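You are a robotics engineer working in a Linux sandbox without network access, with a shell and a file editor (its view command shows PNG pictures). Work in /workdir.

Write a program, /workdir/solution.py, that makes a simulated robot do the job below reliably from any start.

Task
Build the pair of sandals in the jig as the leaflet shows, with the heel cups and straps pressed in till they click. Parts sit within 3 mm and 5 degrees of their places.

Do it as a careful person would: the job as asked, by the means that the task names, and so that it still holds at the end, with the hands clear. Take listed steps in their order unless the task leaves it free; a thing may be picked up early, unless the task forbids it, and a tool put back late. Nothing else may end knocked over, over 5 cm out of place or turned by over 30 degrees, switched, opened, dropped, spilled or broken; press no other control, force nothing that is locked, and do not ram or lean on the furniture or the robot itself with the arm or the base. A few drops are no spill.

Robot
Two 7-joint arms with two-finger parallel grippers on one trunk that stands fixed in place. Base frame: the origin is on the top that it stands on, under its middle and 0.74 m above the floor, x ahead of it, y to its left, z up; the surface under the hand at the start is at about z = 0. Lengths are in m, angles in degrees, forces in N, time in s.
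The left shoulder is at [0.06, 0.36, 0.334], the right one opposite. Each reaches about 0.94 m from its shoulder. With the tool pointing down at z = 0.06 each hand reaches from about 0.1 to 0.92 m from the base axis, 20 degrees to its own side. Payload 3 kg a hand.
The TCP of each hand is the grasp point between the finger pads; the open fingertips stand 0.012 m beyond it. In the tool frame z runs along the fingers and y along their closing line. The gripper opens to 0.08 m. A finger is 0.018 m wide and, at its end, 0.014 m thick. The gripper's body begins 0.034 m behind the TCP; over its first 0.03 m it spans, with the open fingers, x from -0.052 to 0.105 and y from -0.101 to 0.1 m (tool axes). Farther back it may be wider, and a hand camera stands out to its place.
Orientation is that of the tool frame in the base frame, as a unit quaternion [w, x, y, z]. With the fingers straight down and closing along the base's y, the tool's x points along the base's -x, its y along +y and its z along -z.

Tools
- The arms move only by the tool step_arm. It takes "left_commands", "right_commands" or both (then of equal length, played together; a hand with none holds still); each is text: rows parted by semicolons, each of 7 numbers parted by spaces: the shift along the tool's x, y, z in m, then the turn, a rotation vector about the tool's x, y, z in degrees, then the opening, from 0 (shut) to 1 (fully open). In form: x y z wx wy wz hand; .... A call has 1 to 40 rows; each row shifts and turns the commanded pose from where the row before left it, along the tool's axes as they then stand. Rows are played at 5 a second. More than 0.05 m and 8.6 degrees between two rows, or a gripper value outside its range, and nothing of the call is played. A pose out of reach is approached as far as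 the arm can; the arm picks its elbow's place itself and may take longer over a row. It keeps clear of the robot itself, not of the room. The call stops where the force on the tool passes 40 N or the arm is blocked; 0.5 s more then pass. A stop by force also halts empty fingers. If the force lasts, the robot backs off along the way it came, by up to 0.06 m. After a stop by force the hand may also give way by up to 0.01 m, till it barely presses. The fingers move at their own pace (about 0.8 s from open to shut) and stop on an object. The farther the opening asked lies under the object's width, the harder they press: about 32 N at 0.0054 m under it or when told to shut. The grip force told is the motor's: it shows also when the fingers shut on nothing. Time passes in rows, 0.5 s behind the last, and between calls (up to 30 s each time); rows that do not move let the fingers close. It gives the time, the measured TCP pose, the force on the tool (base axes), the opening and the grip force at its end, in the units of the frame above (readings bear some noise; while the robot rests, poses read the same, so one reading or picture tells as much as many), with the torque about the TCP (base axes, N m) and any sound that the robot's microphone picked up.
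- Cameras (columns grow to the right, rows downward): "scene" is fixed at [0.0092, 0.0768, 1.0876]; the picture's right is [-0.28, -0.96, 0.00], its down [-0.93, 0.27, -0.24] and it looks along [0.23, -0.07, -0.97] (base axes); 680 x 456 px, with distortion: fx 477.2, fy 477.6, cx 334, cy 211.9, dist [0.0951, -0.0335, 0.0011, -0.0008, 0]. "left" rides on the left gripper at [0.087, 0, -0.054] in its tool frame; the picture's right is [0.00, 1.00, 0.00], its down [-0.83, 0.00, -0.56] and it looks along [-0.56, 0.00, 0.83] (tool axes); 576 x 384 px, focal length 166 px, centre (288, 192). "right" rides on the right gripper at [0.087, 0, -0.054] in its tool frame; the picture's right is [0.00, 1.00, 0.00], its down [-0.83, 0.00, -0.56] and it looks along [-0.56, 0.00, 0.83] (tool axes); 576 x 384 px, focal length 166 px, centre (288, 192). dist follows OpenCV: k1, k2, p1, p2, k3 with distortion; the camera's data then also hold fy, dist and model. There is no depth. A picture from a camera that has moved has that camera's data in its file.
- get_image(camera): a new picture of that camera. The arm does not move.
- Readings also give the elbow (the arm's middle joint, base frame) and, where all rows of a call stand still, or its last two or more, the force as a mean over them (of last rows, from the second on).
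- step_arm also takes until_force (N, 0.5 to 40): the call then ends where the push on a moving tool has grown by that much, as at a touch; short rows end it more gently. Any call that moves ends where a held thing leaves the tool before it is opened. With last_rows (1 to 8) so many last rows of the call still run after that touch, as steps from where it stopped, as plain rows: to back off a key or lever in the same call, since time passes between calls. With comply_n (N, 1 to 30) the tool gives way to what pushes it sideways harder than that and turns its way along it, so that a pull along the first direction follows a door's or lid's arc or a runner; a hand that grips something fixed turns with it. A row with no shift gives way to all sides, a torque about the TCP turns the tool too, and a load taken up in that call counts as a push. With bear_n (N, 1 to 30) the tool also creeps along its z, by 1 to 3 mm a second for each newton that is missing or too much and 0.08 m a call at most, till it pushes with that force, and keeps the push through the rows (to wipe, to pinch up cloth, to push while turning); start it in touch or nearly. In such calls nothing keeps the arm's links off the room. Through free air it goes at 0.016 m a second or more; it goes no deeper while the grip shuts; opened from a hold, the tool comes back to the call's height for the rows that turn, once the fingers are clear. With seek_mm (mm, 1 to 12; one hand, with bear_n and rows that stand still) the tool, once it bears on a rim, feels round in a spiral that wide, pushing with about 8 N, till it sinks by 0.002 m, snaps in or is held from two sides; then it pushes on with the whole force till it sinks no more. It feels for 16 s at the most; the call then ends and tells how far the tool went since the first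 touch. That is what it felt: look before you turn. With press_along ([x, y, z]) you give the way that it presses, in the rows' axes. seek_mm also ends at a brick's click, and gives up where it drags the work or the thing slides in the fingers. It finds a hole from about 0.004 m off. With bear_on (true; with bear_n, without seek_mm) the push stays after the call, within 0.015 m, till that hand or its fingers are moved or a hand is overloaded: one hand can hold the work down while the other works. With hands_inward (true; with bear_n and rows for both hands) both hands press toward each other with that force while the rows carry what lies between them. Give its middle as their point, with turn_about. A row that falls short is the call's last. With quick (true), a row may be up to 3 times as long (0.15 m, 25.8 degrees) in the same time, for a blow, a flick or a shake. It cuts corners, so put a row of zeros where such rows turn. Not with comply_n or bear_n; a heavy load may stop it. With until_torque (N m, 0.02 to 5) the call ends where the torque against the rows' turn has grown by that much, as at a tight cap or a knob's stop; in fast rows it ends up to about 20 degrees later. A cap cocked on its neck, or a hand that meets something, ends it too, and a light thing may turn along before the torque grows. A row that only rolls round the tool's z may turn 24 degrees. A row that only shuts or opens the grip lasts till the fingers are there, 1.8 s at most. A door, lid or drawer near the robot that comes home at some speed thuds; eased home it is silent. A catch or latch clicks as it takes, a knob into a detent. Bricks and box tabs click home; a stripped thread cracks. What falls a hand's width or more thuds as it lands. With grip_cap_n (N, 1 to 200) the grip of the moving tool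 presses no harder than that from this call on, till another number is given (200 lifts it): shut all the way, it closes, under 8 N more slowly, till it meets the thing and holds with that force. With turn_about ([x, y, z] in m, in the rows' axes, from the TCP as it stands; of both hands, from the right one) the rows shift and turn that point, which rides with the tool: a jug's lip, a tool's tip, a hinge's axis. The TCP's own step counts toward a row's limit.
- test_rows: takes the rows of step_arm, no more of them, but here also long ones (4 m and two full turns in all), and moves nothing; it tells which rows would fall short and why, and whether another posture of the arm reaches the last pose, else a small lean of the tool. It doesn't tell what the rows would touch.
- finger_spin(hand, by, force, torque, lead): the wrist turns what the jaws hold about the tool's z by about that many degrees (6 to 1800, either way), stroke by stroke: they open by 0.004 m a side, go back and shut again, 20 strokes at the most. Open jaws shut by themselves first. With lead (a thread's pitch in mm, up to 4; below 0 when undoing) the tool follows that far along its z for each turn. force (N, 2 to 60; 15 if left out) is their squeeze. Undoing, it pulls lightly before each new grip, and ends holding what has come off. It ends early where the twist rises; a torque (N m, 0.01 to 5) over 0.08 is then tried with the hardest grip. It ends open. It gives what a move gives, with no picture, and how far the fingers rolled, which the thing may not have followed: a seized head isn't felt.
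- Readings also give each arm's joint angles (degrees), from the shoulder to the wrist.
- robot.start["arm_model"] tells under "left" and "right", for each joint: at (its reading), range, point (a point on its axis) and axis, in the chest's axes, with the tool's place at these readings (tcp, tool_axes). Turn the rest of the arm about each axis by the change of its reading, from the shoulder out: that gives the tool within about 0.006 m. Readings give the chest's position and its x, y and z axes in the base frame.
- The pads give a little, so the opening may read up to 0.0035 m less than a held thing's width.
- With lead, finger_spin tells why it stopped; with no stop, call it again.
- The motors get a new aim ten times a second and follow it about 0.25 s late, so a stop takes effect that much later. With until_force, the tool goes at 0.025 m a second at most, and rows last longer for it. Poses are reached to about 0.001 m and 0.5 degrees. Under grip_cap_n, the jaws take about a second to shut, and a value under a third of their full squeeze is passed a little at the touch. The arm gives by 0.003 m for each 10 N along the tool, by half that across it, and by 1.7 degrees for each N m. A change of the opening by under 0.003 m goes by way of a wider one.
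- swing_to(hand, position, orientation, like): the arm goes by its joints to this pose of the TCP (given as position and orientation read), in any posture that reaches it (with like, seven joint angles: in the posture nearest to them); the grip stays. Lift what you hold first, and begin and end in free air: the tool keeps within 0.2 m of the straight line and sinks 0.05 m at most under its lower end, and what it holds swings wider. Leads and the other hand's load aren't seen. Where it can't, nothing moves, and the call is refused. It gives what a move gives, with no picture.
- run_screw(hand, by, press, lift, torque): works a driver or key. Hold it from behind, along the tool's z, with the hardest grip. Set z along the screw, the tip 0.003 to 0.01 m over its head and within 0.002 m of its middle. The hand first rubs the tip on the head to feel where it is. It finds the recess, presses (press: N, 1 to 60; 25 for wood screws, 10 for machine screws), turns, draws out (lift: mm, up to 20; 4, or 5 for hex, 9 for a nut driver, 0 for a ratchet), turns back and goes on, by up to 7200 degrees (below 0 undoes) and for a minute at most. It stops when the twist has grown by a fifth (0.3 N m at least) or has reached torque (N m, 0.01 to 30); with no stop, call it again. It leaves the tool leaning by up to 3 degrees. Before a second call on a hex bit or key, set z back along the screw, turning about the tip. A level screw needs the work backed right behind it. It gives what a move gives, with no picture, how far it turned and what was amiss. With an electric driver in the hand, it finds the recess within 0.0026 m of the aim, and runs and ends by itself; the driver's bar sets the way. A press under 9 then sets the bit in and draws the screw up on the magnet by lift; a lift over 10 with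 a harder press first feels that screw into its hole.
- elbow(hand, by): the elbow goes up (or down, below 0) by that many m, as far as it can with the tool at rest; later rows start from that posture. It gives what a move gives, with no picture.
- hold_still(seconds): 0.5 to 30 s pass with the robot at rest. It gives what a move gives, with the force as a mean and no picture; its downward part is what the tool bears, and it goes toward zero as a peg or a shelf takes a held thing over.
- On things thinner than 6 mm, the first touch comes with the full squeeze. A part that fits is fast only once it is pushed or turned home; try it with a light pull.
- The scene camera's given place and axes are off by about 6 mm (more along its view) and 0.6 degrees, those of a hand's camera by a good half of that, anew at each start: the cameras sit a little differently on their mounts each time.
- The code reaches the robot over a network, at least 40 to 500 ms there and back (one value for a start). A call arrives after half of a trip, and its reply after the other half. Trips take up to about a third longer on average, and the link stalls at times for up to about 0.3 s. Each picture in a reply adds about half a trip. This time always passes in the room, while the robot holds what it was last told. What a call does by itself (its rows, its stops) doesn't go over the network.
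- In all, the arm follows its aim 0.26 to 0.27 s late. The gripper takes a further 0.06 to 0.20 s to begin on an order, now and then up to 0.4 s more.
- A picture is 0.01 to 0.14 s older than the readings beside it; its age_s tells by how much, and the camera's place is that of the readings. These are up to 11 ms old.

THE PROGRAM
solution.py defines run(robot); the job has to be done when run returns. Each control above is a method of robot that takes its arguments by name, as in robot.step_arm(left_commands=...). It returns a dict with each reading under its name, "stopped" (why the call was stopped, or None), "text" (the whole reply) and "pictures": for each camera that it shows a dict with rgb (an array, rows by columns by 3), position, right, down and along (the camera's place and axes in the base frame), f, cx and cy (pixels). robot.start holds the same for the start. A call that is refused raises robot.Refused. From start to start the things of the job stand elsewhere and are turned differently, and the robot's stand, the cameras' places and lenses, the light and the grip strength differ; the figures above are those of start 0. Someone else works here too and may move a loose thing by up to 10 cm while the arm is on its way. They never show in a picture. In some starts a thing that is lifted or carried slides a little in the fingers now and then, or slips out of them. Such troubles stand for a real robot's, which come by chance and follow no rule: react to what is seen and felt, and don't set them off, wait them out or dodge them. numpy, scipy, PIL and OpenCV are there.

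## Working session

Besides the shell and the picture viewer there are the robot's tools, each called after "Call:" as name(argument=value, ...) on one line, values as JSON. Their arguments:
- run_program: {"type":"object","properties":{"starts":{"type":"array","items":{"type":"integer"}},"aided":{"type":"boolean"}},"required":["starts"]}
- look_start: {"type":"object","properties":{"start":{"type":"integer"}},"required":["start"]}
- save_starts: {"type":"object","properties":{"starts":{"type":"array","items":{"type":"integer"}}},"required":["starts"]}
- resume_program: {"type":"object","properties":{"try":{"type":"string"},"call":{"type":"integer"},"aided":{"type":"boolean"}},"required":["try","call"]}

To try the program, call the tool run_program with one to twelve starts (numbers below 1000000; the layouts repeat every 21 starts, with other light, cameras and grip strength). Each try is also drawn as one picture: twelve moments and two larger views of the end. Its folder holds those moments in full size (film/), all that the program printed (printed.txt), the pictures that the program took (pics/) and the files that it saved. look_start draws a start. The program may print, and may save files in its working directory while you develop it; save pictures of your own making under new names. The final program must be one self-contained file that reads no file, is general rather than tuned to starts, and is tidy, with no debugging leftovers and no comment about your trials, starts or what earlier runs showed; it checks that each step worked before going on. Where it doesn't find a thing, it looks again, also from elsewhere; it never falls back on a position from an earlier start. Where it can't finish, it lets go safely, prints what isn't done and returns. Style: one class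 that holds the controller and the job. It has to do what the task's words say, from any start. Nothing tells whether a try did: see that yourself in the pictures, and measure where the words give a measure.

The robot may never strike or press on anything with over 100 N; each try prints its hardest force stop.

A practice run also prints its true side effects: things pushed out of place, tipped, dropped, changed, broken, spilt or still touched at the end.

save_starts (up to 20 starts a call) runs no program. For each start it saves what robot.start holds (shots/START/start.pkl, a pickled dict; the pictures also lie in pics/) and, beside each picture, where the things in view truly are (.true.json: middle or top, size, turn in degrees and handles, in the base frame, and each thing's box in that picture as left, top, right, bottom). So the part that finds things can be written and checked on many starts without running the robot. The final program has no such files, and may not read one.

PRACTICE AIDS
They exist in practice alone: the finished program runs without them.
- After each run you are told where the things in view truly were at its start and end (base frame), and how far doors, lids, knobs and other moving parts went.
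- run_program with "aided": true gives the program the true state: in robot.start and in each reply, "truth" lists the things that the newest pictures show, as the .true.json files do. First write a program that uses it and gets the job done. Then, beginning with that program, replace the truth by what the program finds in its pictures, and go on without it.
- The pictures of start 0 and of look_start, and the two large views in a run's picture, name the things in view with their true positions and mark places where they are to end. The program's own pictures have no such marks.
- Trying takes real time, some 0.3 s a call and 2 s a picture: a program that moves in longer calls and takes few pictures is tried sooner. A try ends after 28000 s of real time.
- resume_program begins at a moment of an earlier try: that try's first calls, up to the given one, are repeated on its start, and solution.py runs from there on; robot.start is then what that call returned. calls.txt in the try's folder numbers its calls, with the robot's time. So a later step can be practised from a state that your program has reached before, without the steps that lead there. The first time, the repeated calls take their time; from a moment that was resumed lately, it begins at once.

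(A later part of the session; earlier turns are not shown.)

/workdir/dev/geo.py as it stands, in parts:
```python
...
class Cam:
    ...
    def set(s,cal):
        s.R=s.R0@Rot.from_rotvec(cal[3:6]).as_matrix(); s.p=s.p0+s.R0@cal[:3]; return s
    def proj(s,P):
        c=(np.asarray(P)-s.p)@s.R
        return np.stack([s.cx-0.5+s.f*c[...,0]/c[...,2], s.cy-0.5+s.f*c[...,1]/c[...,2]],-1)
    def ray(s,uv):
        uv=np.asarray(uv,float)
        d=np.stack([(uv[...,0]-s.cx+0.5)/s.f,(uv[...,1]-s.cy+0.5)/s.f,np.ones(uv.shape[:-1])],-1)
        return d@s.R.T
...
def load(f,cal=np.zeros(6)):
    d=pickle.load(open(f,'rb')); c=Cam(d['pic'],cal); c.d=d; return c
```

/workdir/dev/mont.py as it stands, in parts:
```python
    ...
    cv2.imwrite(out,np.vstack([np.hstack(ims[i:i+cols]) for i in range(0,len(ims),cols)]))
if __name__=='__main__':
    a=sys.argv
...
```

View /workdir/v/a.png

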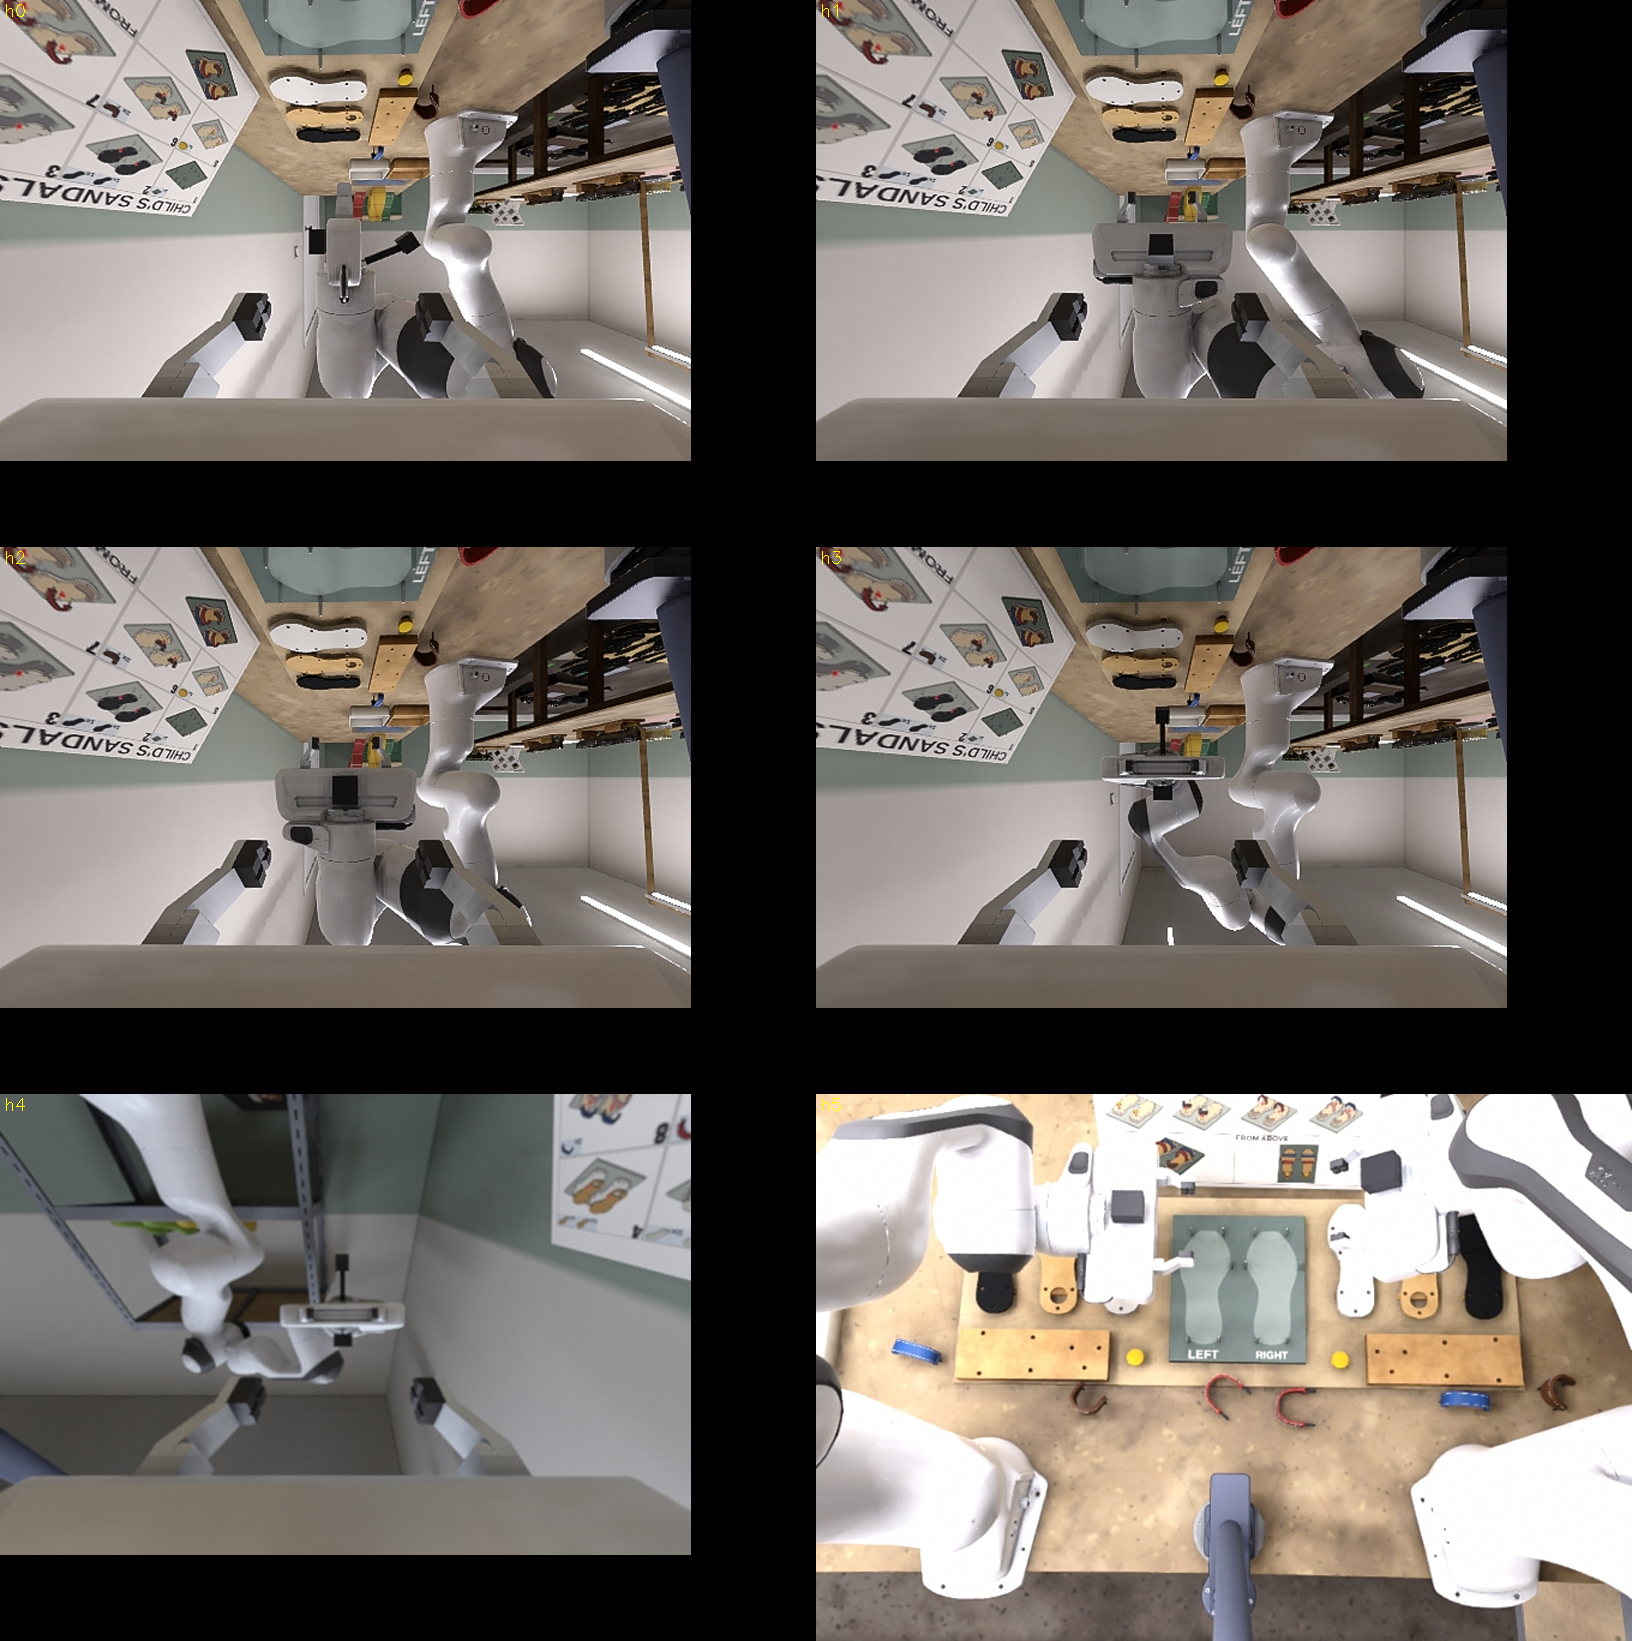

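```bash
cd /workdir && cat > dev/m2.py <<'EOF'
import sys; sys.path.insert(0,'dev')
from geo import *
from scipy.optimize import least_squares
from scipy.ndimage import map_coordinates, gaussian_filter1d
np.set_printoptions(suppress=True,linewidth=160)
R='runs/004_start1/'
names=['top0','top1','top2','top3','top4','top5','dn0','dn1','dn2','dn3','ins0','ins1']
cams=[load(R+n+'.pkl') for n in names]
H=[[0.2712,-0.26,.029],[0.271,-0.2203,.029],[0.2865,-0.3177,.029],[0.2921,-0.39,.029],[0.23,-0.392,.029],[0.2337,-0.3207,.029],[0.2383,-0.2441,.029],
[0.3346,-0.1914,.026],[0.3637,-0.1718,.026],[0.3637,-0.211,.026],[0.4254,-0.2199,.026],[0.4254,-0.1713,.026],[0.4642,-0.2199,.026],[0.4644,-0.1608,.026],
[0.3346,-0.288,.022],[0.3637,-0.2685,.022],[0.3637,-0.308,.022],[0.4254,-0.317,.022],[0.4254,-0.268,.022],[0.4642,-0.317,.022],[0.4644,-0.258,.022]]
H+=[[x,-0.02-y,z] for x,y,z in H]
H=np.array(H); cal=np.zeros(6)
def measure(c,P):
    g=c.rgb.astype(np.float32).sum(2)
    uv=c.proj(P)
    if not(12<uv[0]<564 and 12<uv[1]<320) or ((P-c.p)@c.R)[2]<0.02: return None
    if -c.ray(uv)[2]/np.linalg.norm(c.ray(uv))<0.5: return None
    a=np.linspace(0,2*np.pi,24,endpoint=False); d=np.stack([np.cos(a),np.sin(a),0*a],1)
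    def prof(C,rs):
        q=c.proj(C+d[:,None]*rs[None,:,None]); return map_coordinates(g,[q[...,1],q[...,0]],order=1)
    best=None
    for dx in np.arange(-6,6.1,1)*1e-3:
        for dy in np.arange(-6,6.1,1)*1e-3:
            C=P+[dx,dy,0]; p=prof(C,np.array([0.002,0.004])); s=np.percentile(p[:,1]/(p[:,0]+10),25)
            if best is None or s>best[0]: best=(s,C)
    if best[0]<1.2: return None
    C=best[1]
    for it in range(3):
        rs=np.arange(0.0015,0.0045,0.0001); p=gaussian_filter1d(prof(C,rs),2,axis=1,order=1,mode='nearest')
        r=rs[p.argmax(1)]; A=np.c_[d[:,:2],np.ones(24)]
        s=least_squares(lambda x:(A@x-r)*1e3,[0,0,0.003],loss='soft_l1',f_scale=0.1).x
        C=C+[s[0],s[1],0]
    if np.std(A@s-r)>0.0003: return None
    return c.proj(C),s[2]
for it in range(2):
    obs=[]
    for i,c in enumerate(cams):
        c.set(cal)
        for j,P in enumerate(H):
            m=measure(c,P)
            if m is not None: obs.append((i,j,m[0],m[1]))
    H0=H.copy()
    def res(x):
        P=x[6:].reshape(-1,3); r=[]
        for c in cams: c.set(x[:6])
        for i,j,uv,_ in obs: r.append(cams[i].proj(P[j])-uv)
        return np.r_[np.ravel(r),(P-H0).ravel()*5]
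    s=least_squares(res,np.r_[cal,H.ravel()],loss='soft_l1',f_scale=0.3,x_scale=1e-3)
    cal=s.x[:6];H=s.x[6:].reshape(-1,3)
    r=s.fun[:2*len(obs)].reshape(-1,2)
    print(len(obs),'cal',cal[:3]*1e3,np.degrees(cal[3:]),'rms',np.median(np.abs(r)),r.std())
for i,n in enumerate(names):
    k=[q for q,o in enumerate(obs) if o[0]==i]
    if k: print(n,len(k),r[k].mean(0).round(2),r[k].std(0).round(2))
for j,P in enumerate(H): print(j,(P*1e3).round(1),sum(o[1]==j for o in obs),np.round(np.mean([o[3] for o in obs if o[1]==j] or [0])*1e3,2))
np.save('dev/cal1r.npy',cal)
EOF
python3 dev/m2.py
```

```text
86 cal [-4.72042575 -2.52607295 -5.04357189] [ 0.20251091 -0.26278172  0.07268925] rms 0.07286208218680201 0.10932691469091581
112 cal [-5.26747625 -2.44386978 -5.09545295] [ 0.21786469 -0.23820783  0.07441625] rms 0.06159213796622964 0.11107662187062185
top0 14 [-0.18 -0.03] [0.09 0.07]
top1 15 [-0.01 -0.19] [0.09 0.08]
top2 12 [0.02 0.12] [0.04 0.04]
top3 12 [-0.09  0.01] [0.07 0.03]
top4 20 [0.05 0.07] [0.07 0.07]
top5 12 [ 0. -0.] [0.03 0.07]
dn0 3 [0.16 0.08] [0.02 0.05]
dn1 5 [-0.04 -0.15] [0.07 0.09]
dn2 10 [0.07 0.05] [0.06 0.06]
dn3 9 [0.06 0.  ] [0.09 0.05]
0 [ 264.1 -268.1   28.2] 3 3.44
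1 [ 264.1 -227.    28.2] 3 3.42
2 [ 279.6 -327.5   28.3] 5 3.46
3 [ 285.1 -402.5   28.3] 4 3.45
4 [ 225.6 -397.7   34.8] 1 3.27
5 [ 229.7 -326.9   31.4] 1 3.35
6 [ 233.6 -247.4   28.4] 2 3.36
7 [ 328.1 -197.5   25.2] 8 3.04
8 [ 358.6 -176.9   25.2] 9 3.03
9 [ 358.6 -218.    25.2] 9 3.06
10 [ 423.3 -227.3   25.1] 7 3.25
11 [ 423.3 -176.3   25.2] 7 3.23
12 [ 463.9 -227.5   25.2] 5 3.25
13 [ 463.9 -165.4   25.2] 5 3.24
14 [ 328.1 -295.    21.2] 6 3.06
15 [ 358.6 -274.5   21.2] 7 3.08
16 [ 358.5 -315.4   21.3] 7 3.06
17 [ 423.2 -324.8   21.2] 5 3.3
18 [ 423.2 -273.8   21.3] 4 3.28
19 [ 464.  -325.    21.2] 3 3.31
20 [ 463.9 -263.1   21.3] 2 3.3
21 [263.5 234.1  27.5] 1 3.39
22 [271.  200.3  29. ] 0 0.0
23 [286.5 297.7  29. ] 0 0.0
24 [292.1 370.   29. ] 0 0.0
25 [230. 372.  29.] 0 0.0
26 [233.7 300.7  29. ] 0 0.0
27 [238.3 224.1  29. ] 0 0.0
28 [334.6 171.4  26. ] 0 0.0
29 [363.7 151.8  26. ] 0 0.0
30 [358.6 183.   25.5] 2 2.95
31 [423.1 191.9  25.8] 2 3.26
32 [423.1 141.2  25.7] 2 3.26
33 [463.8 192.5  25.5] 2 3.15
34 [464.4 140.8  26. ] 0 0.0
35 [334.6 268.   22. ] 0 0.0
36 [363.7 248.5  22. ] 0 0.0
37 [363.7 288.   22. ] 0 0.0
38 [425.4 297.   22. ] 0 0.0
39 [425.4 248.   22. ] 0 0.0
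40 [464.2 297.   22. ] 0 0.0
41 [464.4 238.   22. ] 0 0.0
```

```bash
cd /workdir && cat > dev/k1.py <<'EOF'
import pickle, numpy as np, itertools
from scipy.spatial.transform import Rotation as Rot
np.set_printoptions(suppress=True,linewidth=160,precision=4)
DH=[(0,.333,0),(0,0,-90),(0,.316,90),(.0825,0,90),(-.0825,.384,-90),(0,0,90),(.088,0,90)]
def fk(q):
    T=np.eye(4);out=[]
    for (a,d,al),t in zip(DH,q):
        A=np.eye(4);A[:3,:3]=Rot.from_euler('XZ',[al,t],degrees=True).as_matrix();A[:3,3]=[a,-d*np.sin(np.radians(al)),d*np.cos(np.radians(al))]
        T=T@A;out.append(T)
    return out
for s in range(0,20,3):
    d=pickle.load(open(f'shots/{s}/start.pkl','rb'))
    for h,sg in(('left',-1),('right',1)):
        m=d['arm_model'][h];J=np.array(m['at'])
        q=np.array([sg*J[0],J[1],sg*J[2],-J[3],sg*J[4],180-J[5],0])
        F=fk(q)
        dots=[np.dot(F[i][:3,2],m['axis'][i]) for i in range(7)]
        tcp=F[6]@[0,0,0.207,1]
        Rt=np.array(m['tool_axes']).T
        rel=F[6][:3,:3].T@Rt
        print(s,h,np.round(dots,3),tcp[:3]+[0.06,-sg*0.36,0]-np.array(d[h+'_position']),np.degrees(np.arctan2(rel[1,0],rel[0,0])).round(2),J[6],rel[2,2].round(4), d['chest position'])
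EOF
python3 dev/k1.py
```

```text
0 left [-1.  1. -1. -1. -1. -1. -1.] [-0.0002  0.0001 -0.0011] 165.69 14.31 1.0 [0.0, -0.0, 0.3339]
0 right [ 1.  1.  1. -1.  1. -1.  1.] [ 0.0001 -0.     -0.001 ] -174.06 5.94 1.0 [0.0, -0.0, 0.3339]
3 left [-1.  1. -1. -1. -1. -1. -1.] [-0.0001  0.     -0.0011] 150.55 29.45 1.0 [0.0001, 0.0, 0.334]
3 right [ 1.  1.  1. -1.  1. -1.  1.] [ 0.0001 -0.     -0.0009] -177.06 2.95 1.0 [0.0001, 0.0, 0.334]
6 left [-1.  1. -1. -1. -1. -1. -1.] [-0.0002 -0.     -0.001 ] 157.67 22.32 1.0 [0.0002, 0.0002, 0.334]
6 right [ 1.  1.  1. -1.  1. -1.  1.] [-0.0001 -0.0001 -0.0008] 179.98 -0.02 1.0 [0.0002, 0.0002, 0.334]
9 left [-1.  1. -1. -1. -1. -1. -1.] [ 0.0001 -0.     -0.0011] 175.45 4.56 1.0 [-0.0, 0.0001, 0.3341]
9 right [ 1.  1.  1. -1.  1. -1.  1.] [ 0.      0.0001 -0.0011] -165.01 15.0 1.0 [-0.0, 0.0001, 0.3341]
12 left [-1.  1. -1. -1. -1. -1. -1.] [-0.0001  0.0002 -0.001 ] -177.63 -2.37 1.0 [0.0001, 0.0001, 0.334]
12 right [ 1.  1.  1. -1.  1. -1.  1.] [-0.      0.0003 -0.0011] -146.21 33.79 1.0 [0.0001, 0.0001, 0.334]
15 left [-1.  1. -1. -1. -1. -1. -1.] [ 0.0001 -0.0001 -0.0012] 177.36 2.65 1.0 [-0.0, -0.0002, 0.334]
15 right [ 1.  1.  1. -1.  1. -1.  1.] [-0.     -0.0002 -0.0012] -140.42 39.59 1.0 [-0.0, -0.0002, 0.334]
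18 left [-1.  1. -1. -1. -1. -1. -1.] [-0.0001 -0.0001 -0.0009] 156.49 23.5 1.0 [0.0001, 0.0002, 0.334]
18 right [ 1.  1.  1. -1.  1. -1.  1.] [-0.    -0.    -0.001] -175.52 4.48 1.0 [0.0001, 0.0002, 0.334]
```

```bash
cd /workdir && cat > dev/m3.py <<'EOF'
import pickle,numpy as np,cv2,sys
def ortho(p,z,x0=-0.2,x1=0.8,y0=-0.8,y1=0.8,res=0.001):
    xs=np.arange(x1,x0,-res); ys=np.arange(y1,y0,-res)
    P=np.stack(np.broadcast_arrays(xs[:,None],ys[None,:],z),-1)
    c=(P-p['position'])@np.array([p['right'],p['down'],p['along']]).T
    x,y=c[...,0]/c[...,2],c[...,1]/c[...,2];r=x*x+y*y;k=p['dist']
    d=1+k[0]*r+k[1]*r*r
    u=p['cx']+p['f']*(x*d+2*k[2]*x*y+k[3]*(r+2*x*x));v=p['cy']+p['fy']*(y*d+2*k[3]*x*y+k[2]*(r+2*y*y))
    u[r>1.8]=-9
    im=cv2.remap(p['rgb'],u.astype('f4'),v.astype('f4'),cv2.INTER_CUBIC)
    for g in np.arange(-0.8,0.81,0.1):
        cv2.line(im,(int((y1-g)/res),0),(int((y1-g)/res),im.shape[0]),(0,255,255),1);cv2.putText(im,'%.1f'%g,(int((y1-g)/res),12),0,.45,(255,0,0))
        cv2.line(im,(0,int((x1-g)/res)),(im.shape[1],int((x1-g)/res)),(0,255,255),1);cv2.putText(im,'%.1f'%g,(0,int((x1-g)/res)),0,.45,(255,0,0))
    return im
ims=[ortho(pickle.load(open(f'shots/{s}/start.pkl','rb'))['pictures']['scene'],0.0,x1=x1) for s,x1 in ((8,0.6),(15,0.85))]
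cv2.imwrite('v/a.png',np.vstack(ims)[...,::-1])
EOF
python3 dev/m3.py
```

```text
(no output)
```

View /workdir/v/a.png

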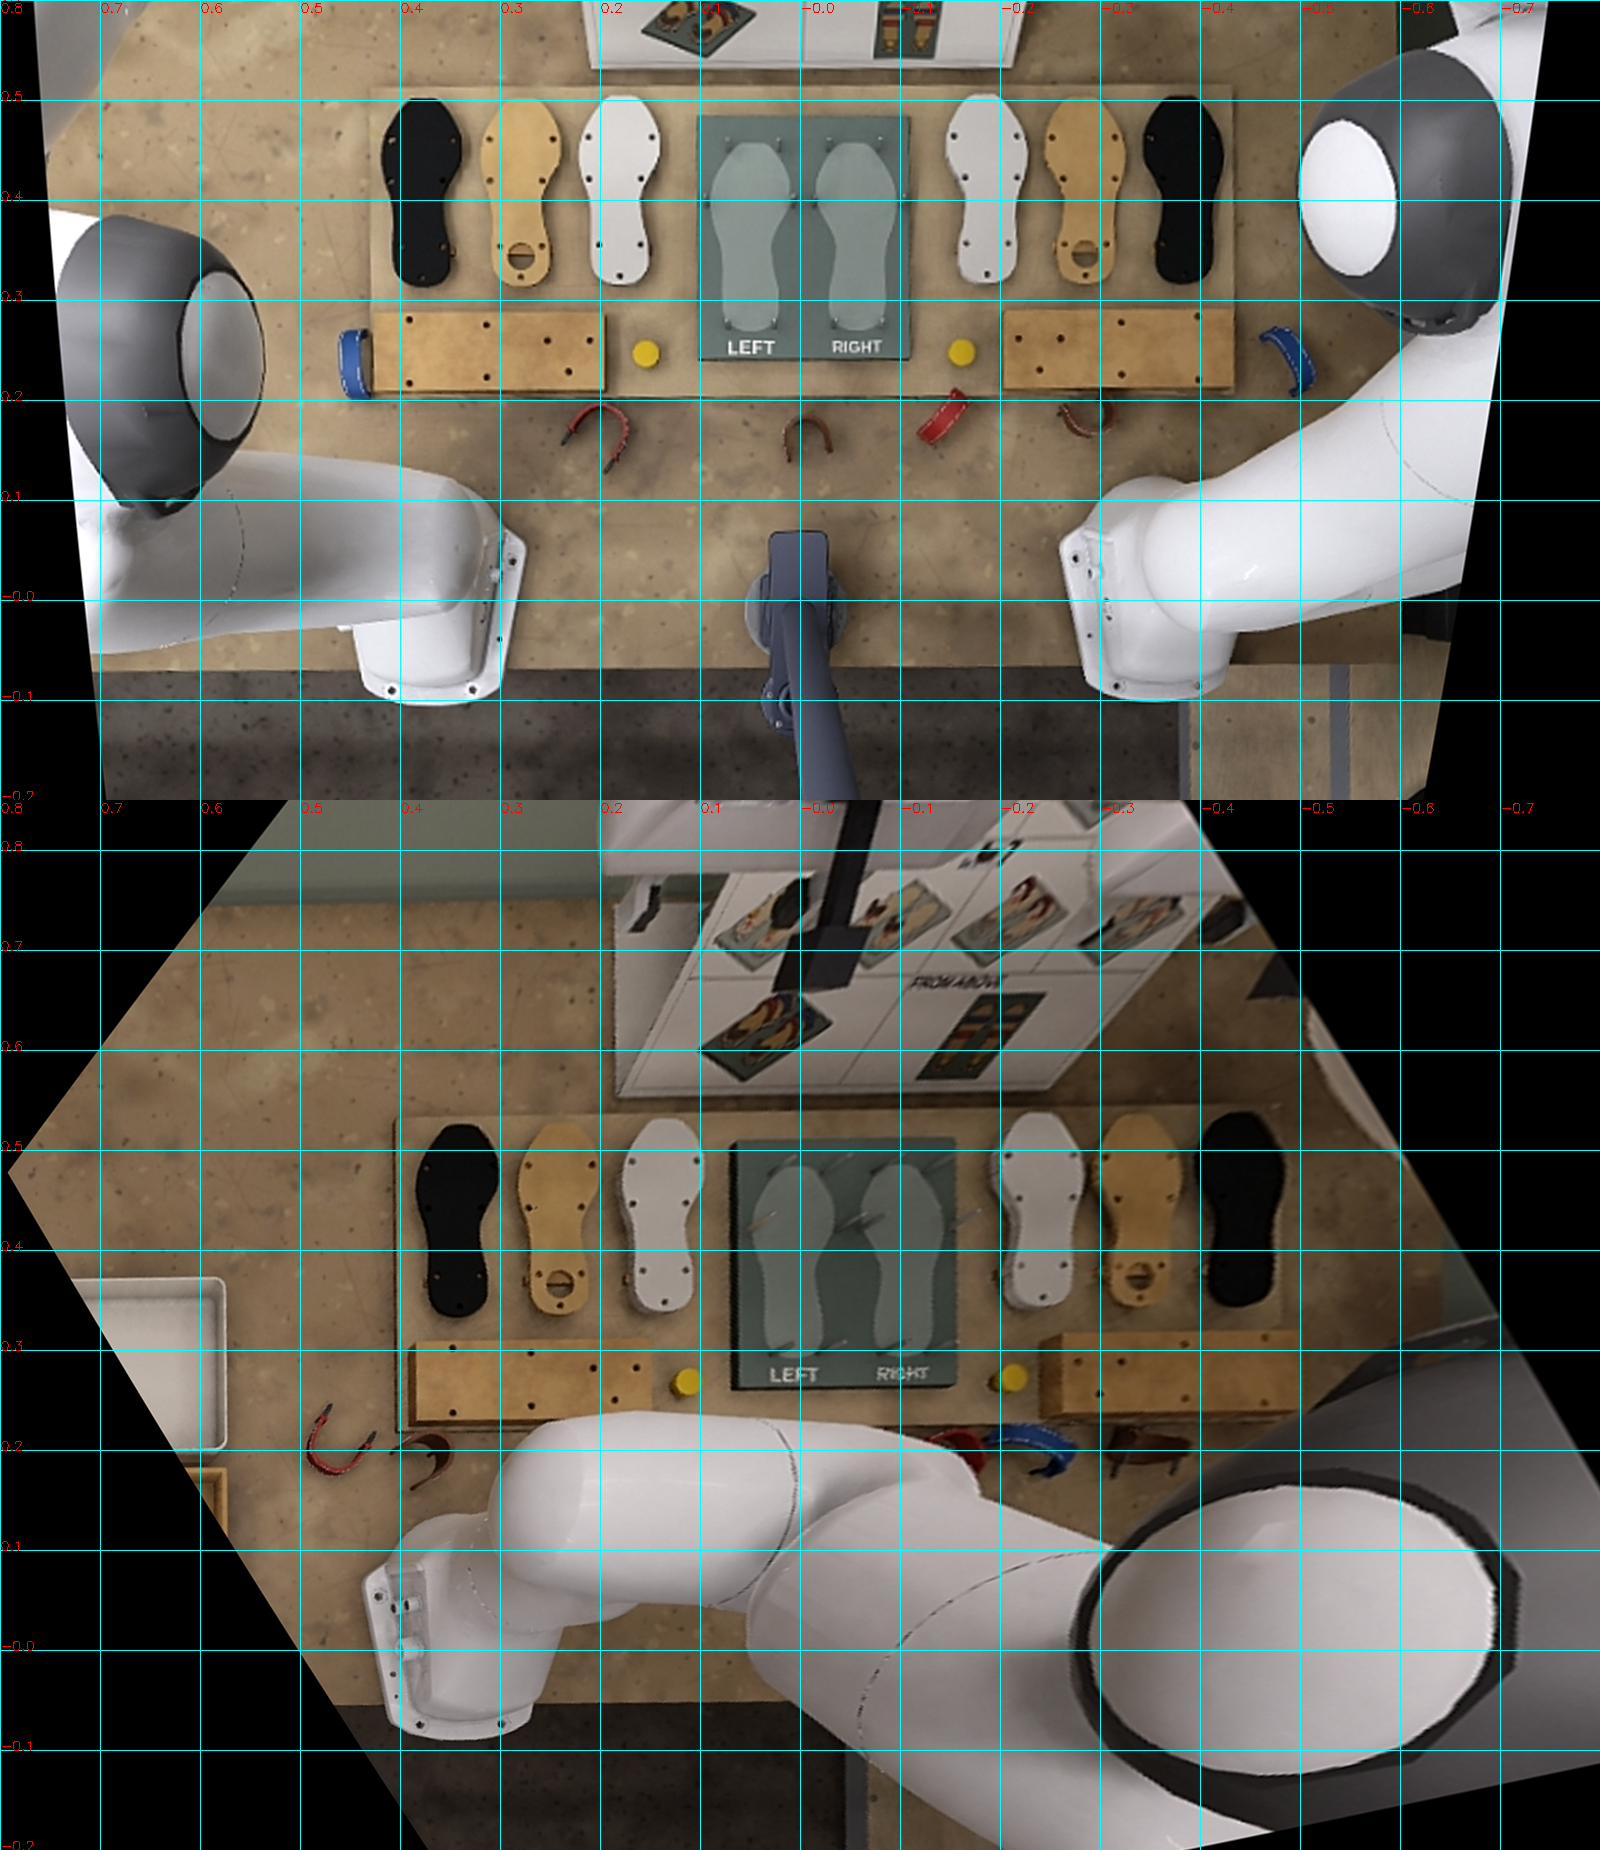

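```bash
cd /workdir && df -h . | tail -1 && free -g | head -2 && cat > dev/kin.py <<'EOF'
import numpy as np, math
from scipy.spatial.transform import Rotation

def pose(p=(0, 0, 0), rot=None):
    T = np.eye(4); T[:3, 3] = p
    if rot is not None: T[:3, :3] = rot
    return T
def turn(axis, deg):
    return pose(rot=Rotation.from_euler(axis, deg, degrees=True).as_matrix())
def apply(T, pts):
    return pts @ np.swapaxes(T[..., :3, :3], -1, -2) + T[..., None, :3, 3]
inv = np.linalg.inv
DOWN = np.diag([-1.0, 1.0, -1.0, 1.0])
MIRROR = np.diag([1.0, -1.0, 1.0, 1.0])
LINKS = [(0, 0, 0), (0, 0, -90), (0, .316, 90), (.0825, 0, 90), (-.0825, .384, -90), (0, 0, 90), (.088, 0, 90)]
FLANGE = pose((0, 0, .207)) @ turn('z', 180)
SHOULDER = pose((.06, -.36, .334))
LIMITS = np.array([[-164, 164], [-99, 99], [-164, 164], [6, 174], [-164, 164], [-33, 179], [-209, 119]], float)
def link(i, q):
    a, d, alpha = LINKS[i]
    T = np.zeros(np.shape(q) + (4, 4))
    T[..., 0, 0] = T[..., 1, 1] = np.cos(q); T[..., 1, 0] = np.sin(q); T[..., 0, 1] = -np.sin(q)
    T[..., 2, 2] = T[..., 3, 3] = 1; T[..., 2, 3] = d
    return turn('x', alpha) @ pose((a, 0, 0)) @ T
def forward(hand, joints):
    q = np.radians(np.asarray(joints, float) * [1, 1, 1, -1, 1, -1, 1] + [0, 0, 0, 0, 0, 180, 0])
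    T = SHOULDER if hand == 'right' else MIRROR @ SHOULDER
    frames = []
    for i in range(7):
        T = T @ link(i, q[..., i]); frames.append(T)
    tool = T @ FLANGE
    return frames, tool if hand == 'right' else tool @ MIRROR
def inverse(hand, tools, step=6.0):
    tools = np.reshape(tools, (-1, 4, 4))
    if hand == 'left': tools = MIRROR @ tools @ MIRROR
    q7 = np.radians(np.arange(LIMITS[6, 0] + 2, LIMITS[6, 1], step))
    wrist = ((inv(SHOULDER) @ tools @ inv(FLANGE))[:, None] @ inv(link(6, q7))).reshape(-1, 4, 4)
    index, q7 = np.repeat(np.arange(len(tools)), len(q7)), np.tile(q7, len(tools))
    v6 = -np.einsum('nji,nj->ni', wrist[:, :3, :3], wrist[:, :3, 3])
    l1, l2 = math.hypot(.0825, .316), math.hypot(.0825, .384)
    a1, a2 = math.atan2(-.316, -.0825), math.atan2(.384, -.0825)
    c = (l1 ** 2 + l2 ** 2 - (v6 ** 2).sum(1)) / (2 * l1 * l2)
    q4 = a1 - a2 + 2 * np.pi - np.arccos(np.clip(c, -1, 1)) * 1
    q4 = (a1 - a2 + np.arccos(np.clip(c, -1, 1)) * -1) % (2 * np.pi) - 2 * np.pi if False else (a1 - a2 - np.arccos(np.clip(c, -1, 1)) * SG + np.pi) % (2 * np.pi) - np.pi
    vx, vy = l1 * np.cos(a1 - q4) + .0825, l1 * np.sin(a1 - q4) - .384
    s = vy / np.maximum(np.hypot(v6[:, 0], v6[:, 1]), 1e-9)
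    k = np.flatnonzero((np.abs(c) < 1) & (np.abs(s) < 1))
    sign, k = np.repeat([1, -1], len(k)), np.tile(k, 2)
    q6 = (np.arctan2(v6[k, 0], v6[k, 1]) + sign * np.arccos(s[k]) + 1) % (2 * np.pi) - 1
    r56 = link(5, q6)[:, :3, :3]
    v5 = np.einsum('nij,nj->ni', r56, v6[k])
    q5 = (np.arctan2(0, vx[k]) - np.arctan2(v5[:, 1], v5[:, 0]) + np.pi) % (2 * np.pi) - np.pi
    r3 = wrist[k, :3, :3] @ np.swapaxes(link(3, q4[k])[:, :3, :3] @ link(4, q5)[:, :3, :3] @ r56, 1, 2)
    out = []
    for side in (1, -1):
        q1 = np.arctan2(side * r3[:, 1, 2], side * r3[:, 0, 2])
        q2 = side * np.arccos(np.clip(r3[:, 2, 2], -1, 1))
        q3 = np.arctan2(side * r3[:, 2, 1], -side * r3[:, 2, 0])
        out.append(np.degrees(np.stack([q1, q2, q3, -q4[k], q5, np.pi - q6, q7[k]], 1)))
    joints, index = np.vstack(out), np.tile(index[k], 2)
    ok = ((joints > LIMITS[:, 0]) & (joints < LIMITS[:, 1])).all(1)
    return index[ok], joints[ok]
if __name__=='__main__':
    import pickle,time
    np.set_printoptions(suppress=True,linewidth=160,precision=4)
    d=pickle.load(open('shots/3/start.pkl','rb'))
    for SG in (1,-1):
      for h in ('left','right'):
        F,T=forward(h,d['arm_model'][h]['at']); print(T[:3,3],d[h+'_position'],T[:3,:3].ravel())
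        i,J=inverse(h,T); print(len(i))
        if len(i): print(np.abs(forward(h,J)[1]-T).max(), J[np.abs(J-d['arm_model'][h]['at']).max(1).argmin()],d['arm_model'][h]['at'])
EOF
python3 dev/kin.py
```

```text
/dev/vda        252G  1.5G   80G   2% /
               total        used        free      shared  buff/cache   available
Mem:               3           0           3           0           0           3
[0.6415 0.0611 0.2845] [0.6416, 0.0611, 0.2846] [-1.     -0.      0.0002 -0.      1.     -0.0001 -0.0002 -0.0001 -1.    ]
0
[ 0.4891 -0.3284  0.3021] [0.489, -0.3284, 0.302] [-1.      0.     -0.0001  0.      1.      0.      0.0001  0.     -1.    ]
0
[0.6415 0.0611 0.2845] [0.6416, 0.0611, 0.2846] [-1.     -0.      0.0002 -0.      1.     -0.0001 -0.0002 -0.0001 -1.    ]
23
1.0214539717529059e-15 [27.9217 20.6187 -0.8195 97.6507  0.3304 61.7217 27.    ] [19.34, 20.84, 8.98, 97.63, -3.61, 61.8, 29.45]
[ 0.4891 -0.3284  0.3021] [0.489, -0.3284, 0.302] [-1.      0.     -0.0001  0.      1.      0.      0.0001  0.     -1.    ]
34
8.163466376411715e-16 [  0.0417 -18.2562   4.0338 142.9204   1.5365  55.3086   3.    ] [-0.13, -18.26, 4.2, 142.92, 1.6, 55.31, 2.95]
```

```bash
mkdir -p /workdir/src && cd /workdir && cat > src/00_head.py <<'EOF'
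"""Builds the pair of child's sandals in the jig, step by step as the leaflet shows."""
import math
from types import SimpleNamespace

import cv2
import numpy as np
from scipy import ndimage
from scipy.spatial import cKDTree
from scipy.spatial.transform import Rotation

inv = np.linalg.inv
norm = np.linalg.norm
HANDS = ('left', 'right')
OTHER = {'left': 'right', 'right': 'left'}
SIDE = {'left': 1, 'right': -1}


# ---------------------------------------------------------------- poses (4 x 4 matrices)

def shift(x=0.0, y=0.0, z=0.0):
    pose = np.eye(4)
    pose[:3, 3] = x, y, z
    return pose


def turn(axis, degrees):
    pose = np.eye(4)
    pose[:3, :3] = Rotation.from_euler(axis, degrees, degrees=True).as_matrix()
    return pose


def nudge(vector):
    """The pose of a shift and a rotation vector."""
    pose = shift(*vector[:3])
    pose[:3, :3] = Rotation.from_rotvec(vector[3:6]).as_matrix()
    return pose


def vector_of(pose):
    return np.r_[pose[:3, 3], Rotation.from_matrix(pose[:3, :3]).as_rotvec()]


def gap(a, b):
    """Distance and angle (degrees) between two poses."""
    step = vector_of(inv(a) @ b)
    return norm(step[:3]), math.degrees(norm(step[3:]))


def apply(pose, points):
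    return points @ np.swapaxes(pose[..., :3, :3], -1, -2) + pose[..., None, :3, 3]


def box_distance(points, boxes):
    """Signed distance of points from the nearest of some boxes (low corner, high corner)."""
    x, y, z = np.ascontiguousarray(np.moveaxis(points, -1, 0), np.float32)
    nearest = np.full(x.shape, np.inf, np.float32)
    for low, high in np.asarray(boxes, np.float32):
        dx, dy, dz = (np.maximum(low[i] - v, v - high[i]) for i, v in enumerate((x, y, z)))
        outside = np.sqrt(np.maximum(dx, 0) ** 2 + np.maximum(dy, 0) ** 2 + np.maximum(dz, 0) ** 2)
        nearest = np.minimum(nearest, outside + np.minimum(np.maximum(np.maximum(dx, dy), dz), 0))
    return nearest


def box_edges(low, high, spacing):
    """Points along the twelve edges of a box."""
    axes = [np.linspace(a, b, max(2, round((b - a) / spacing) + 1)) for a, b in zip(low, high)]
    grid = np.stack(np.meshgrid(*axes, indexing='ij'), -1).reshape(-1, 3)
    return grid[(np.isclose(grid, low) | np.isclose(grid, high)).sum(1) >= 2]


# ---------------------------------------------------------------- the arms (the left one mirrors the right)

DOWN = np.diag([-1.0, 1.0, -1.0, 1.0])
MIRROR = np.diag([1.0, -1.0, 1.0, 1.0])
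SHOULDER = shift(.06, -.36, .334)
FLANGE = shift(z=.207) @ turn('z', 180)
LINKS = [turn('x', twist) @ shift(a, 0, d) for a, d, twist in
         ((0, 0, 0), (0, 0, -90), (0, .316, 90), (.0825, 0, 90), (-.0825, .384, -90), (0, 0, 90), (.088, 0, 90))]
LIMITS = np.array([[-164, 164], [-99, 99], [-164, 164], [6, 174], [-164, 164], [-33, 179], [-209, 119]], float)
READY = np.array([0, -25, 0, 150, 0, 55, 0], float)
BALLS = [np.array(balls) for balls in (      # x, y, z, radius of the spheres that fill each link
    [(0, 0, -.17, .059), (0, 0, -.125, .058), (0, -.02, -.07, .058), (0, -.035, 0, .058), (0, -.072, 0, .055)],
    [(0, 0, .035, .058), (0, 0, .072, .055), (0, -.07, .025, .058), (0, -.12, 0, .058), (0, -.165, 0, .057)],
    [(0, 0, -.105, .057), (.01, .005, -.06, .055), (.05, .03, -.025, .054), (.0825, .025, 0, .054),
     (.0825, .06, 0, .052)],
    [(0, 0, .025, .054), (0, 0, .06, .052), (-.04, .03, .03, .054), (-.0825, .06, 0, .055), (-.0825, .1, 0, .056)],
    [(0, 0, -.225, .056), (0, .04, -.18, .046), (0, .075, -.14, .034), (0, .085, -.1, .032), (0, .09, -.055, .036),
     (0, .078, 0, .05), (0, .035, 0, .05)],
    [(0, 0, .005, .049), (.045, 0, .005, .045), (.088, .035, 0, .046), (.088, -.012, 0, .046)],
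    [(0, 0, .068, .046), (0, .045, .08, .028), (0, .068, .083, .022)])]
RADII = np.concatenate([balls[:, 3] for balls in BALLS])
LINK_OF = np.concatenate([[i] * len(balls) for i, balls in enumerate(BALLS)])
FEET = np.array([(.06 + x, .36 * side + y, z, r) for side in (1, -1) for x, y, z, r in
                 ((0, 0, .01, .073), (0, 0, .06, .067), (0, 0, .11, .062), (-.01, .06, 0, .035),
                  (-.01, -.06, 0, .035), (-.07, 0, .04, .085))])
MAST = np.array([(0, 0, z, .03) for z in np.arange(.2, 1.0, .04)] + [(0, 0, 1.0, .12)]
                + [(.005, 0, z, .055) for z in (.01, .05, .09, .13)] + [(.04, 0, .13, .035)])
PALM = [((-.032, -.102, -.105), (.032, .102, -.034)), ((-.052, -.014, -.066), (-.03, .014, -.038)),
        ((.072, -.015, -.078), (.107, .015, -.040)), ((.03, -.006, -.095), (.08, .006, -.06)),
        ((-.012, -.1, -.125), (.012, .1, -.105))]
FINGER = [((-.009, 0, -.008), (.009, .014, .012)), ((-.01, .002, -.02), (.01, .02, -.008)),
          ((-.0105, .004, -.036), (.0105, .026, -.02))]


def link(i, angle):
    pose = np.zeros(np.shape(angle) + (4, 4))
    pose[..., 0, 0] = pose[..., 1, 1] = np.cos(angle)
    pose[..., 1, 0] = np.sin(angle)
    pose[..., 0, 1] = -np.sin(angle)
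    pose[..., 2, 2] = pose[..., 3, 3] = 1
    return LINKS[i] @ pose


def forward(hand, joints):
    """The tool's pose and the middles of the links' spheres at these joint readings."""
    angles = np.radians(np.asarray(joints, float) * [1, 1, 1, -1, 1, -1, 1] + [0, 0, 0, 0, 0, 180, 0])
    pose, middles = SHOULDER if hand == 'right' else MIRROR @ SHOULDER, []
    for i, balls in enumerate(BALLS):
        pose = pose @ link(i, angles[..., i])
        middles.append(apply(pose, balls[:, :3]))
    return pose @ (FLANGE if hand == 'right' else FLANGE @ MIRROR), np.concatenate(middles, -2)


def inverse(hand, tools, last=np.arange(-205, 116, 8)):
    """All postures for some tool poses, for given readings of the last joint: (index of the pose, readings)."""
    tools = np.reshape(tools, (-1, 4, 4))
    if hand == 'left':
        tools = MIRROR @ tools @ MIRROR
    q7 = np.radians(last)
    wrist = ((inv(SHOULDER) @ tools @ inv(FLANGE))[:, None] @ inv(link(6, q7))).reshape(-1, 4, 4)
    index, q7 = np.repeat(np.arange(len(tools)), len(q7)), np.tile(q7, len(tools))
    back = -np.einsum('nji,nj->ni', wrist[:, :3, :3], wrist[:, :3, 3])
    upper, lower = math.hypot(.0825, .316), math.hypot(.0825, .384)
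    upper_at, lower_at = math.atan2(-.316, -.0825), math.atan2(.384, -.0825)
    bend = (upper ** 2 + lower ** 2 - (back ** 2).sum(1)) / (2 * upper * lower)
    q4 = (upper_at - lower_at + np.arccos(np.clip(bend, -1, 1)) + np.pi) % (2 * np.pi) - np.pi
    across, along = upper * np.cos(upper_at - q4) + .0825, upper * np.sin(upper_at - q4) - .384
    lean = along / np.maximum(np.hypot(back[:, 0], back[:, 1]), 1e-9)
    k = np.flatnonzero((np.abs(bend) < 1) & (np.abs(lean) < 1))
    branch, k = np.repeat([1, -1], len(k)), np.tile(k, 2)
    q6 = (np.arctan2(back[k, 0], back[k, 1]) + branch * np.arccos(lean[k]) + 1) % (2 * np.pi) - 1
    sixth = link(5, q6)[:, :3, :3]
    seen = np.einsum('nij,nj->ni', sixth, back[k])
    q5 = (np.arctan2(0, across[k]) - np.arctan2(seen[:, 1], seen[:, 0]) + np.pi) % (2 * np.pi) - np.pi
    third = wrist[k, :3, :3] @ np.swapaxes(link(3, q4[k])[:, :3, :3] @ link(4, q5)[:, :3, :3] @ sixth, 1, 2)
    joints = np.degrees(np.vstack([np.stack([
        np.arctan2(sign * third[:, 1, 2], sign * third[:, 0, 2]), sign * np.arccos(np.clip(third[:, 2, 2], -1, 1)),
        np.arctan2(sign * third[:, 2, 1], -sign * third[:, 2, 0]), -q4[k], q5, np.pi - q6, q7[k]], 1)
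        for sign in (1, -1)]))
    allowed = ((joints > LIMITS[:, 0] + .7) & (joints < LIMITS[:, 1] - .7)).all(1)
    return np.tile(index[k], 2)[allowed], joints[allowed]


def finger_boxes(opening):
    boxes = np.array(FINGER) + [0, opening / 2, 0]
    return np.concatenate([boxes, np.sort(boxes * [1, -1, 1], 1)])


def hand_boxes(opening):
    return np.concatenate([PALM, finger_boxes(opening)])


PALM_POINTS = np.vstack([box_edges(*box, .02) for box in PALM[:3]])
FINGER_POINTS = np.vstack([box_edges(*box, .009) for box in FINGER])


def hand_points(opening):
    finger = FINGER_POINTS + [0, opening / 2, 0]
    return np.vstack([PALM_POINTS, finger, finger * [1, -1, 1]])


def ball_gaps(middles, radii, others, other_radii):
    """The least distance between two sets of spheres, for many postures."""
    square = ((middles ** 2).sum(-1)[..., :, None] + (others ** 2).sum(-1)[..., None, :]
              - 2 * middles @ np.swapaxes(others, -1, -2))
    return (np.sqrt(np.maximum(square, 0)) - radii[:, None] - other_radii).min((-1, -2))
EOF
cat > dev/e4.py <<'EOF'

import pickle
class Job:
    def __init__(self, robot):
        self.robot = robot
        self.state = dict(robot.start)
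        self.rng = np.random.default_rng(0)
        self.jig = shift(.367, -.01, 0)
        self.aim = {h: self.tool(h) for h in HANDS}
    def tool(self, hand):
        w, x, y, z = self.state[hand + '_orientation']
        pose = shift(*self.state[hand + '_position'])
        pose[:3, :3] = Rotation.from_quat([x, y, z, w]).as_matrix()
        return pose
    def joints(self, hand): return np.array(self.state[hand + '_joint angles'], float)
    def room(self, points):
        p = apply(inv(self.jig), points)
        d = box_distance(p, [((-1, -2, -1), (1, 2, .062)), ((.37, -2, -1), (1, 2, 2)), ((-1, -2, -1), (1, -.62, 2)), ((-1, .75, -1), (1, 2, .3))])
        leaf = np.maximum(np.maximum((.165 + .36 * p[..., 2] - p[..., 0]) * .94, p[..., 2] - .27), np.abs(p[..., 1]) - .38)
        return np.minimum(d, leaf)
    def clear(self, hand, joints):
        tool, mid = forward(hand, joints)
        otool, omid = forward(OTHER[hand], self.joints(OTHER[hand]))
        fixed = np.vstack([FEET, MAST, np.c_[omid, RADII]])
        far, near = LINK_OF >= 4, LINK_OF <= 1
        c = ball_gaps(mid[:, LINK_OF >= 2], RADII[LINK_OF >= 2], fixed[:, :3], fixed[:, 3])
        c = np.minimum(c, ball_gaps(mid[:, far], RADII[far], mid[:, near], RADII[near]))
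        boxes = hand_boxes(.08); back = inv(tool)
        c = np.minimum(c, (box_distance(apply(back, fixed[:, :3]), boxes) - fixed[:, 3]).min(1))
        c = np.minimum(c, (box_distance(apply(back, mid[:, LINK_OF <= 3]), boxes) - RADII[LINK_OF <= 3]).min(1))
        c = np.minimum(c, (self.room(mid[:, LINK_OF >= 1]) - RADII[LINK_OF >= 1]).min(1))
        pts = apply(tool, hand_points(.08))
        c = np.minimum(c, self.room(pts).min(1))
        c = np.minimum(c, box_distance(apply(inv(otool), pts), boxes).min(1))
        return c
    def free(self, hand, a, b, need):
        n = int(np.abs(b - a).max() / 3) + 2
        return self.clear(hand, np.linspace(a, b, n)).min() >= need
    def travel(self, hand, goal):
        a = self.joints(hand)
        need = min(.012, self.clear(hand, np.array([a, goal])).min() - .002)
        path = None
        if self.free(hand, a, goal, need): path = [goal]
        else:
            for k in range(300):
                via = np.clip(a + (goal - a) * self.rng.uniform(.2, .8) + (READY - (a + goal) / 2) * self.rng.uniform(0, 1) + self.rng.normal(0, 5 + k / 6, 7), LIMITS[:, 0] + 3, LIMITS[:, 1] - 3)
                if self.free(hand, a, via, need) and self.free(hand, via, goal, need): path = [via, goal]; break
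        if path is None: print('no path'); return False
        for q in path:
            a = self.joints(hand)
            n = int(np.abs(q - a).max() / 70) + 1
            for s in np.linspace(a, q, n + 1)[1:]:
                T = forward(hand, s)[0]; x, y, z, w = Rotation.from_matrix(T[:3, :3]).as_quat()
                try:
                    t0 = self.state['time_s']
                    rep = self.robot.swing_to(hand=hand, position=T[:3, 3].tolist(), orientation=[w, x, y, z], like=s.tolist())
                except self.robot.Refused as e:
                    print('REFUSED', e, np.round(s, 1), self.clear(hand, s[None])); return False
                self.state.update(rep)
                print(hand, 'swing', rep['stopped'], np.round(s), 'dq', np.abs(self.joints(hand) - s).max().round(1), 'err', np.round((self.tool(hand) - T)[:3, 3] * 1e3, 1), round(gap(self.tool(hand), T)[1], 2), 'dt %.1f' % (rep['time_s'] - t0), 'clear %.3f' % self.clear(hand, s[None])[0])
        return True
    def reach(self, hand, tools):
        i, J = inverse(hand, tools)
        if not len(i): print('no ik'); return False
        c = self.clear(hand, J)
        cost = np.abs(J - self.joints(hand)).max(1) + .5 * np.abs(J - READY)[:, :6].max(1) + 3000 * np.maximum(.03 - c, 0)
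        cost[c < .006] = np.inf
        k = cost.argmin()
        if not np.isfinite(cost[k]): print('no clear', c.max()); return False
        return self.travel(hand, J[k])
    def shot(self, cam, name):
        rep = self.robot.get_image(camera=cam)
        with open('%s.pkl' % name, 'wb') as f: pickle.dump({'pic': rep['pictures'][cam], 'truth': rep.get('truth'), 'last': {k: v for k, v in self.state.items() if k != 'pictures'}}, f)
    def look(self, hand, target, az, el, dist, name, rolls=(0,), pitches=(0, -12, -25)):
        CAM = shift(.087, 0, -.054); CAM[:3, :3] = np.array([[0, 1, 0], [-.8266, 0, -.5628], [-.5628, 0, .8266]]).T
        u, _, vt = np.linalg.svd(CAM[:3, :3]); CAM[:3, :3] = u @ vt
        base = np.eye(4); base[:3, :3] = np.array([[0, 1, 0], [1, 0, 0], [0, 0, -1]]).T
        tools = [shift(*target) @ turn('z', az) @ turn('y', -(90 - el)) @ shift(z=dist) @ base @ turn('z', r) @ turn('x', p) @ inv(CAM) for r in rolls for p in pitches]
        if self.reach(hand, np.array(tools)): self.shot(hand, name)

def run(robot):
    j = Job(robot)
    for h in HANDS:
        j.state.update(robot.step_arm(**{h + '_commands': '0 0 -.03 0 0 0 1;0 0 -.03 0 0 0 1;.04 0 0 0 0 0 1;.04 0 0 0 0 0 1'}))
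    j.travel('left', READY + [-30, 0, 0, 0, 0, 0, 0]); j.travel('right', READY)
    h = 'right'
    for k, (t, az, el) in enumerate([((.33, -.24, .02), 0, 90), ((.33, -.24, .02), 90, 80), ((.33, -.24, .02), -90, 80), ((.33, -.24, .02), 170, 80), ((.36, -.2, .02), 45, 55), ((.36, -.2, .02), -60, 55), ((.27, -.3, .02), 0, 85), ((.27, -.3, .02), 150, 70),
                                     ((.36, -.01, .02), 0, 90), ((.36, -.01, .02), 90, 80), ((.36, -.01, .02), 170, 80), ((.36, -.01, .02), -80, 80), ((.36, -.06, .02), 80, 45), ((.38, -.06, .02), 0, 50)]):
        j.look(h, t, az, el, .15, 'cal%02d' % k)
    for nm, t in (('ins', (.181, -.099, .01)), ('cup', (.209, -.477, .03)), ('toe', (.191, -.347, .03))):
        for az in range(0, 360, 45):
            j.look(h, t, az, 50 if az else 85, .13 if az else .11, '%s%03d' % (nm, az), rolls=(0, 30, -30, 60, -60, 90, -90), pitches=(0, -15, -30))
    j.reach(h, shift(.35, -.3, .3) @ DOWN)
    for k, (x, z) in enumerate([(.45, .35), (.25, .45)]):
        j.reach(h, shift(x, -.25, z) @ turn('z', -90) @ turn('y', -56) @ DOWN); j.shot(h, 'room%d' % k)
    j.reach(h, shift(.36, -.2, .3) @ DOWN)
    j.reach('left', shift(.36, .0, .25) @ turn('z', -90) @ DOWN)
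    j.reach(h, shift(.36, -.06, .30) @ turn('z', 90) @ turn('y', -56) @ DOWN); j.shot(h, 'fin0')
    j.reach(h, shift(.36, -.2, .3) @ DOWN)
    j.reach('left', shift(.36, .0, .25) @ turn('z', 90) @ DOWN)
    j.reach(h, shift(.36, -.075, .29) @ turn('z', 90) @ turn('y', -56) @ DOWN); j.shot(h, 'fin1')
    j.reach(h, shift(.36, -.2, .3) @ DOWN)
    j.reach('left', shift(.36, .0, .25) @ DOWN)
    j.reach(h, shift(.34, -.12, .33) @ turn('z', 90) @ turn('y', -56) @ DOWN); j.shot(h, 'fin2')
    j.reach(h, shift(.36, -.2, .3) @ DOWN)
    j.reach('left', shift(.36, .35, .3) @ turn('z', 90) @ turn('y', -30) @ DOWN); j.shot('left', 'room2')
    j.reach(h, shift(.3, -.05, .3) @ turn('z', 170) @ turn('y', -45) @ DOWN); j.shot(h, 'room3')
EOF
cat src/00_head.py dev/e4.py > solution.py
```

```text
(no output)
```

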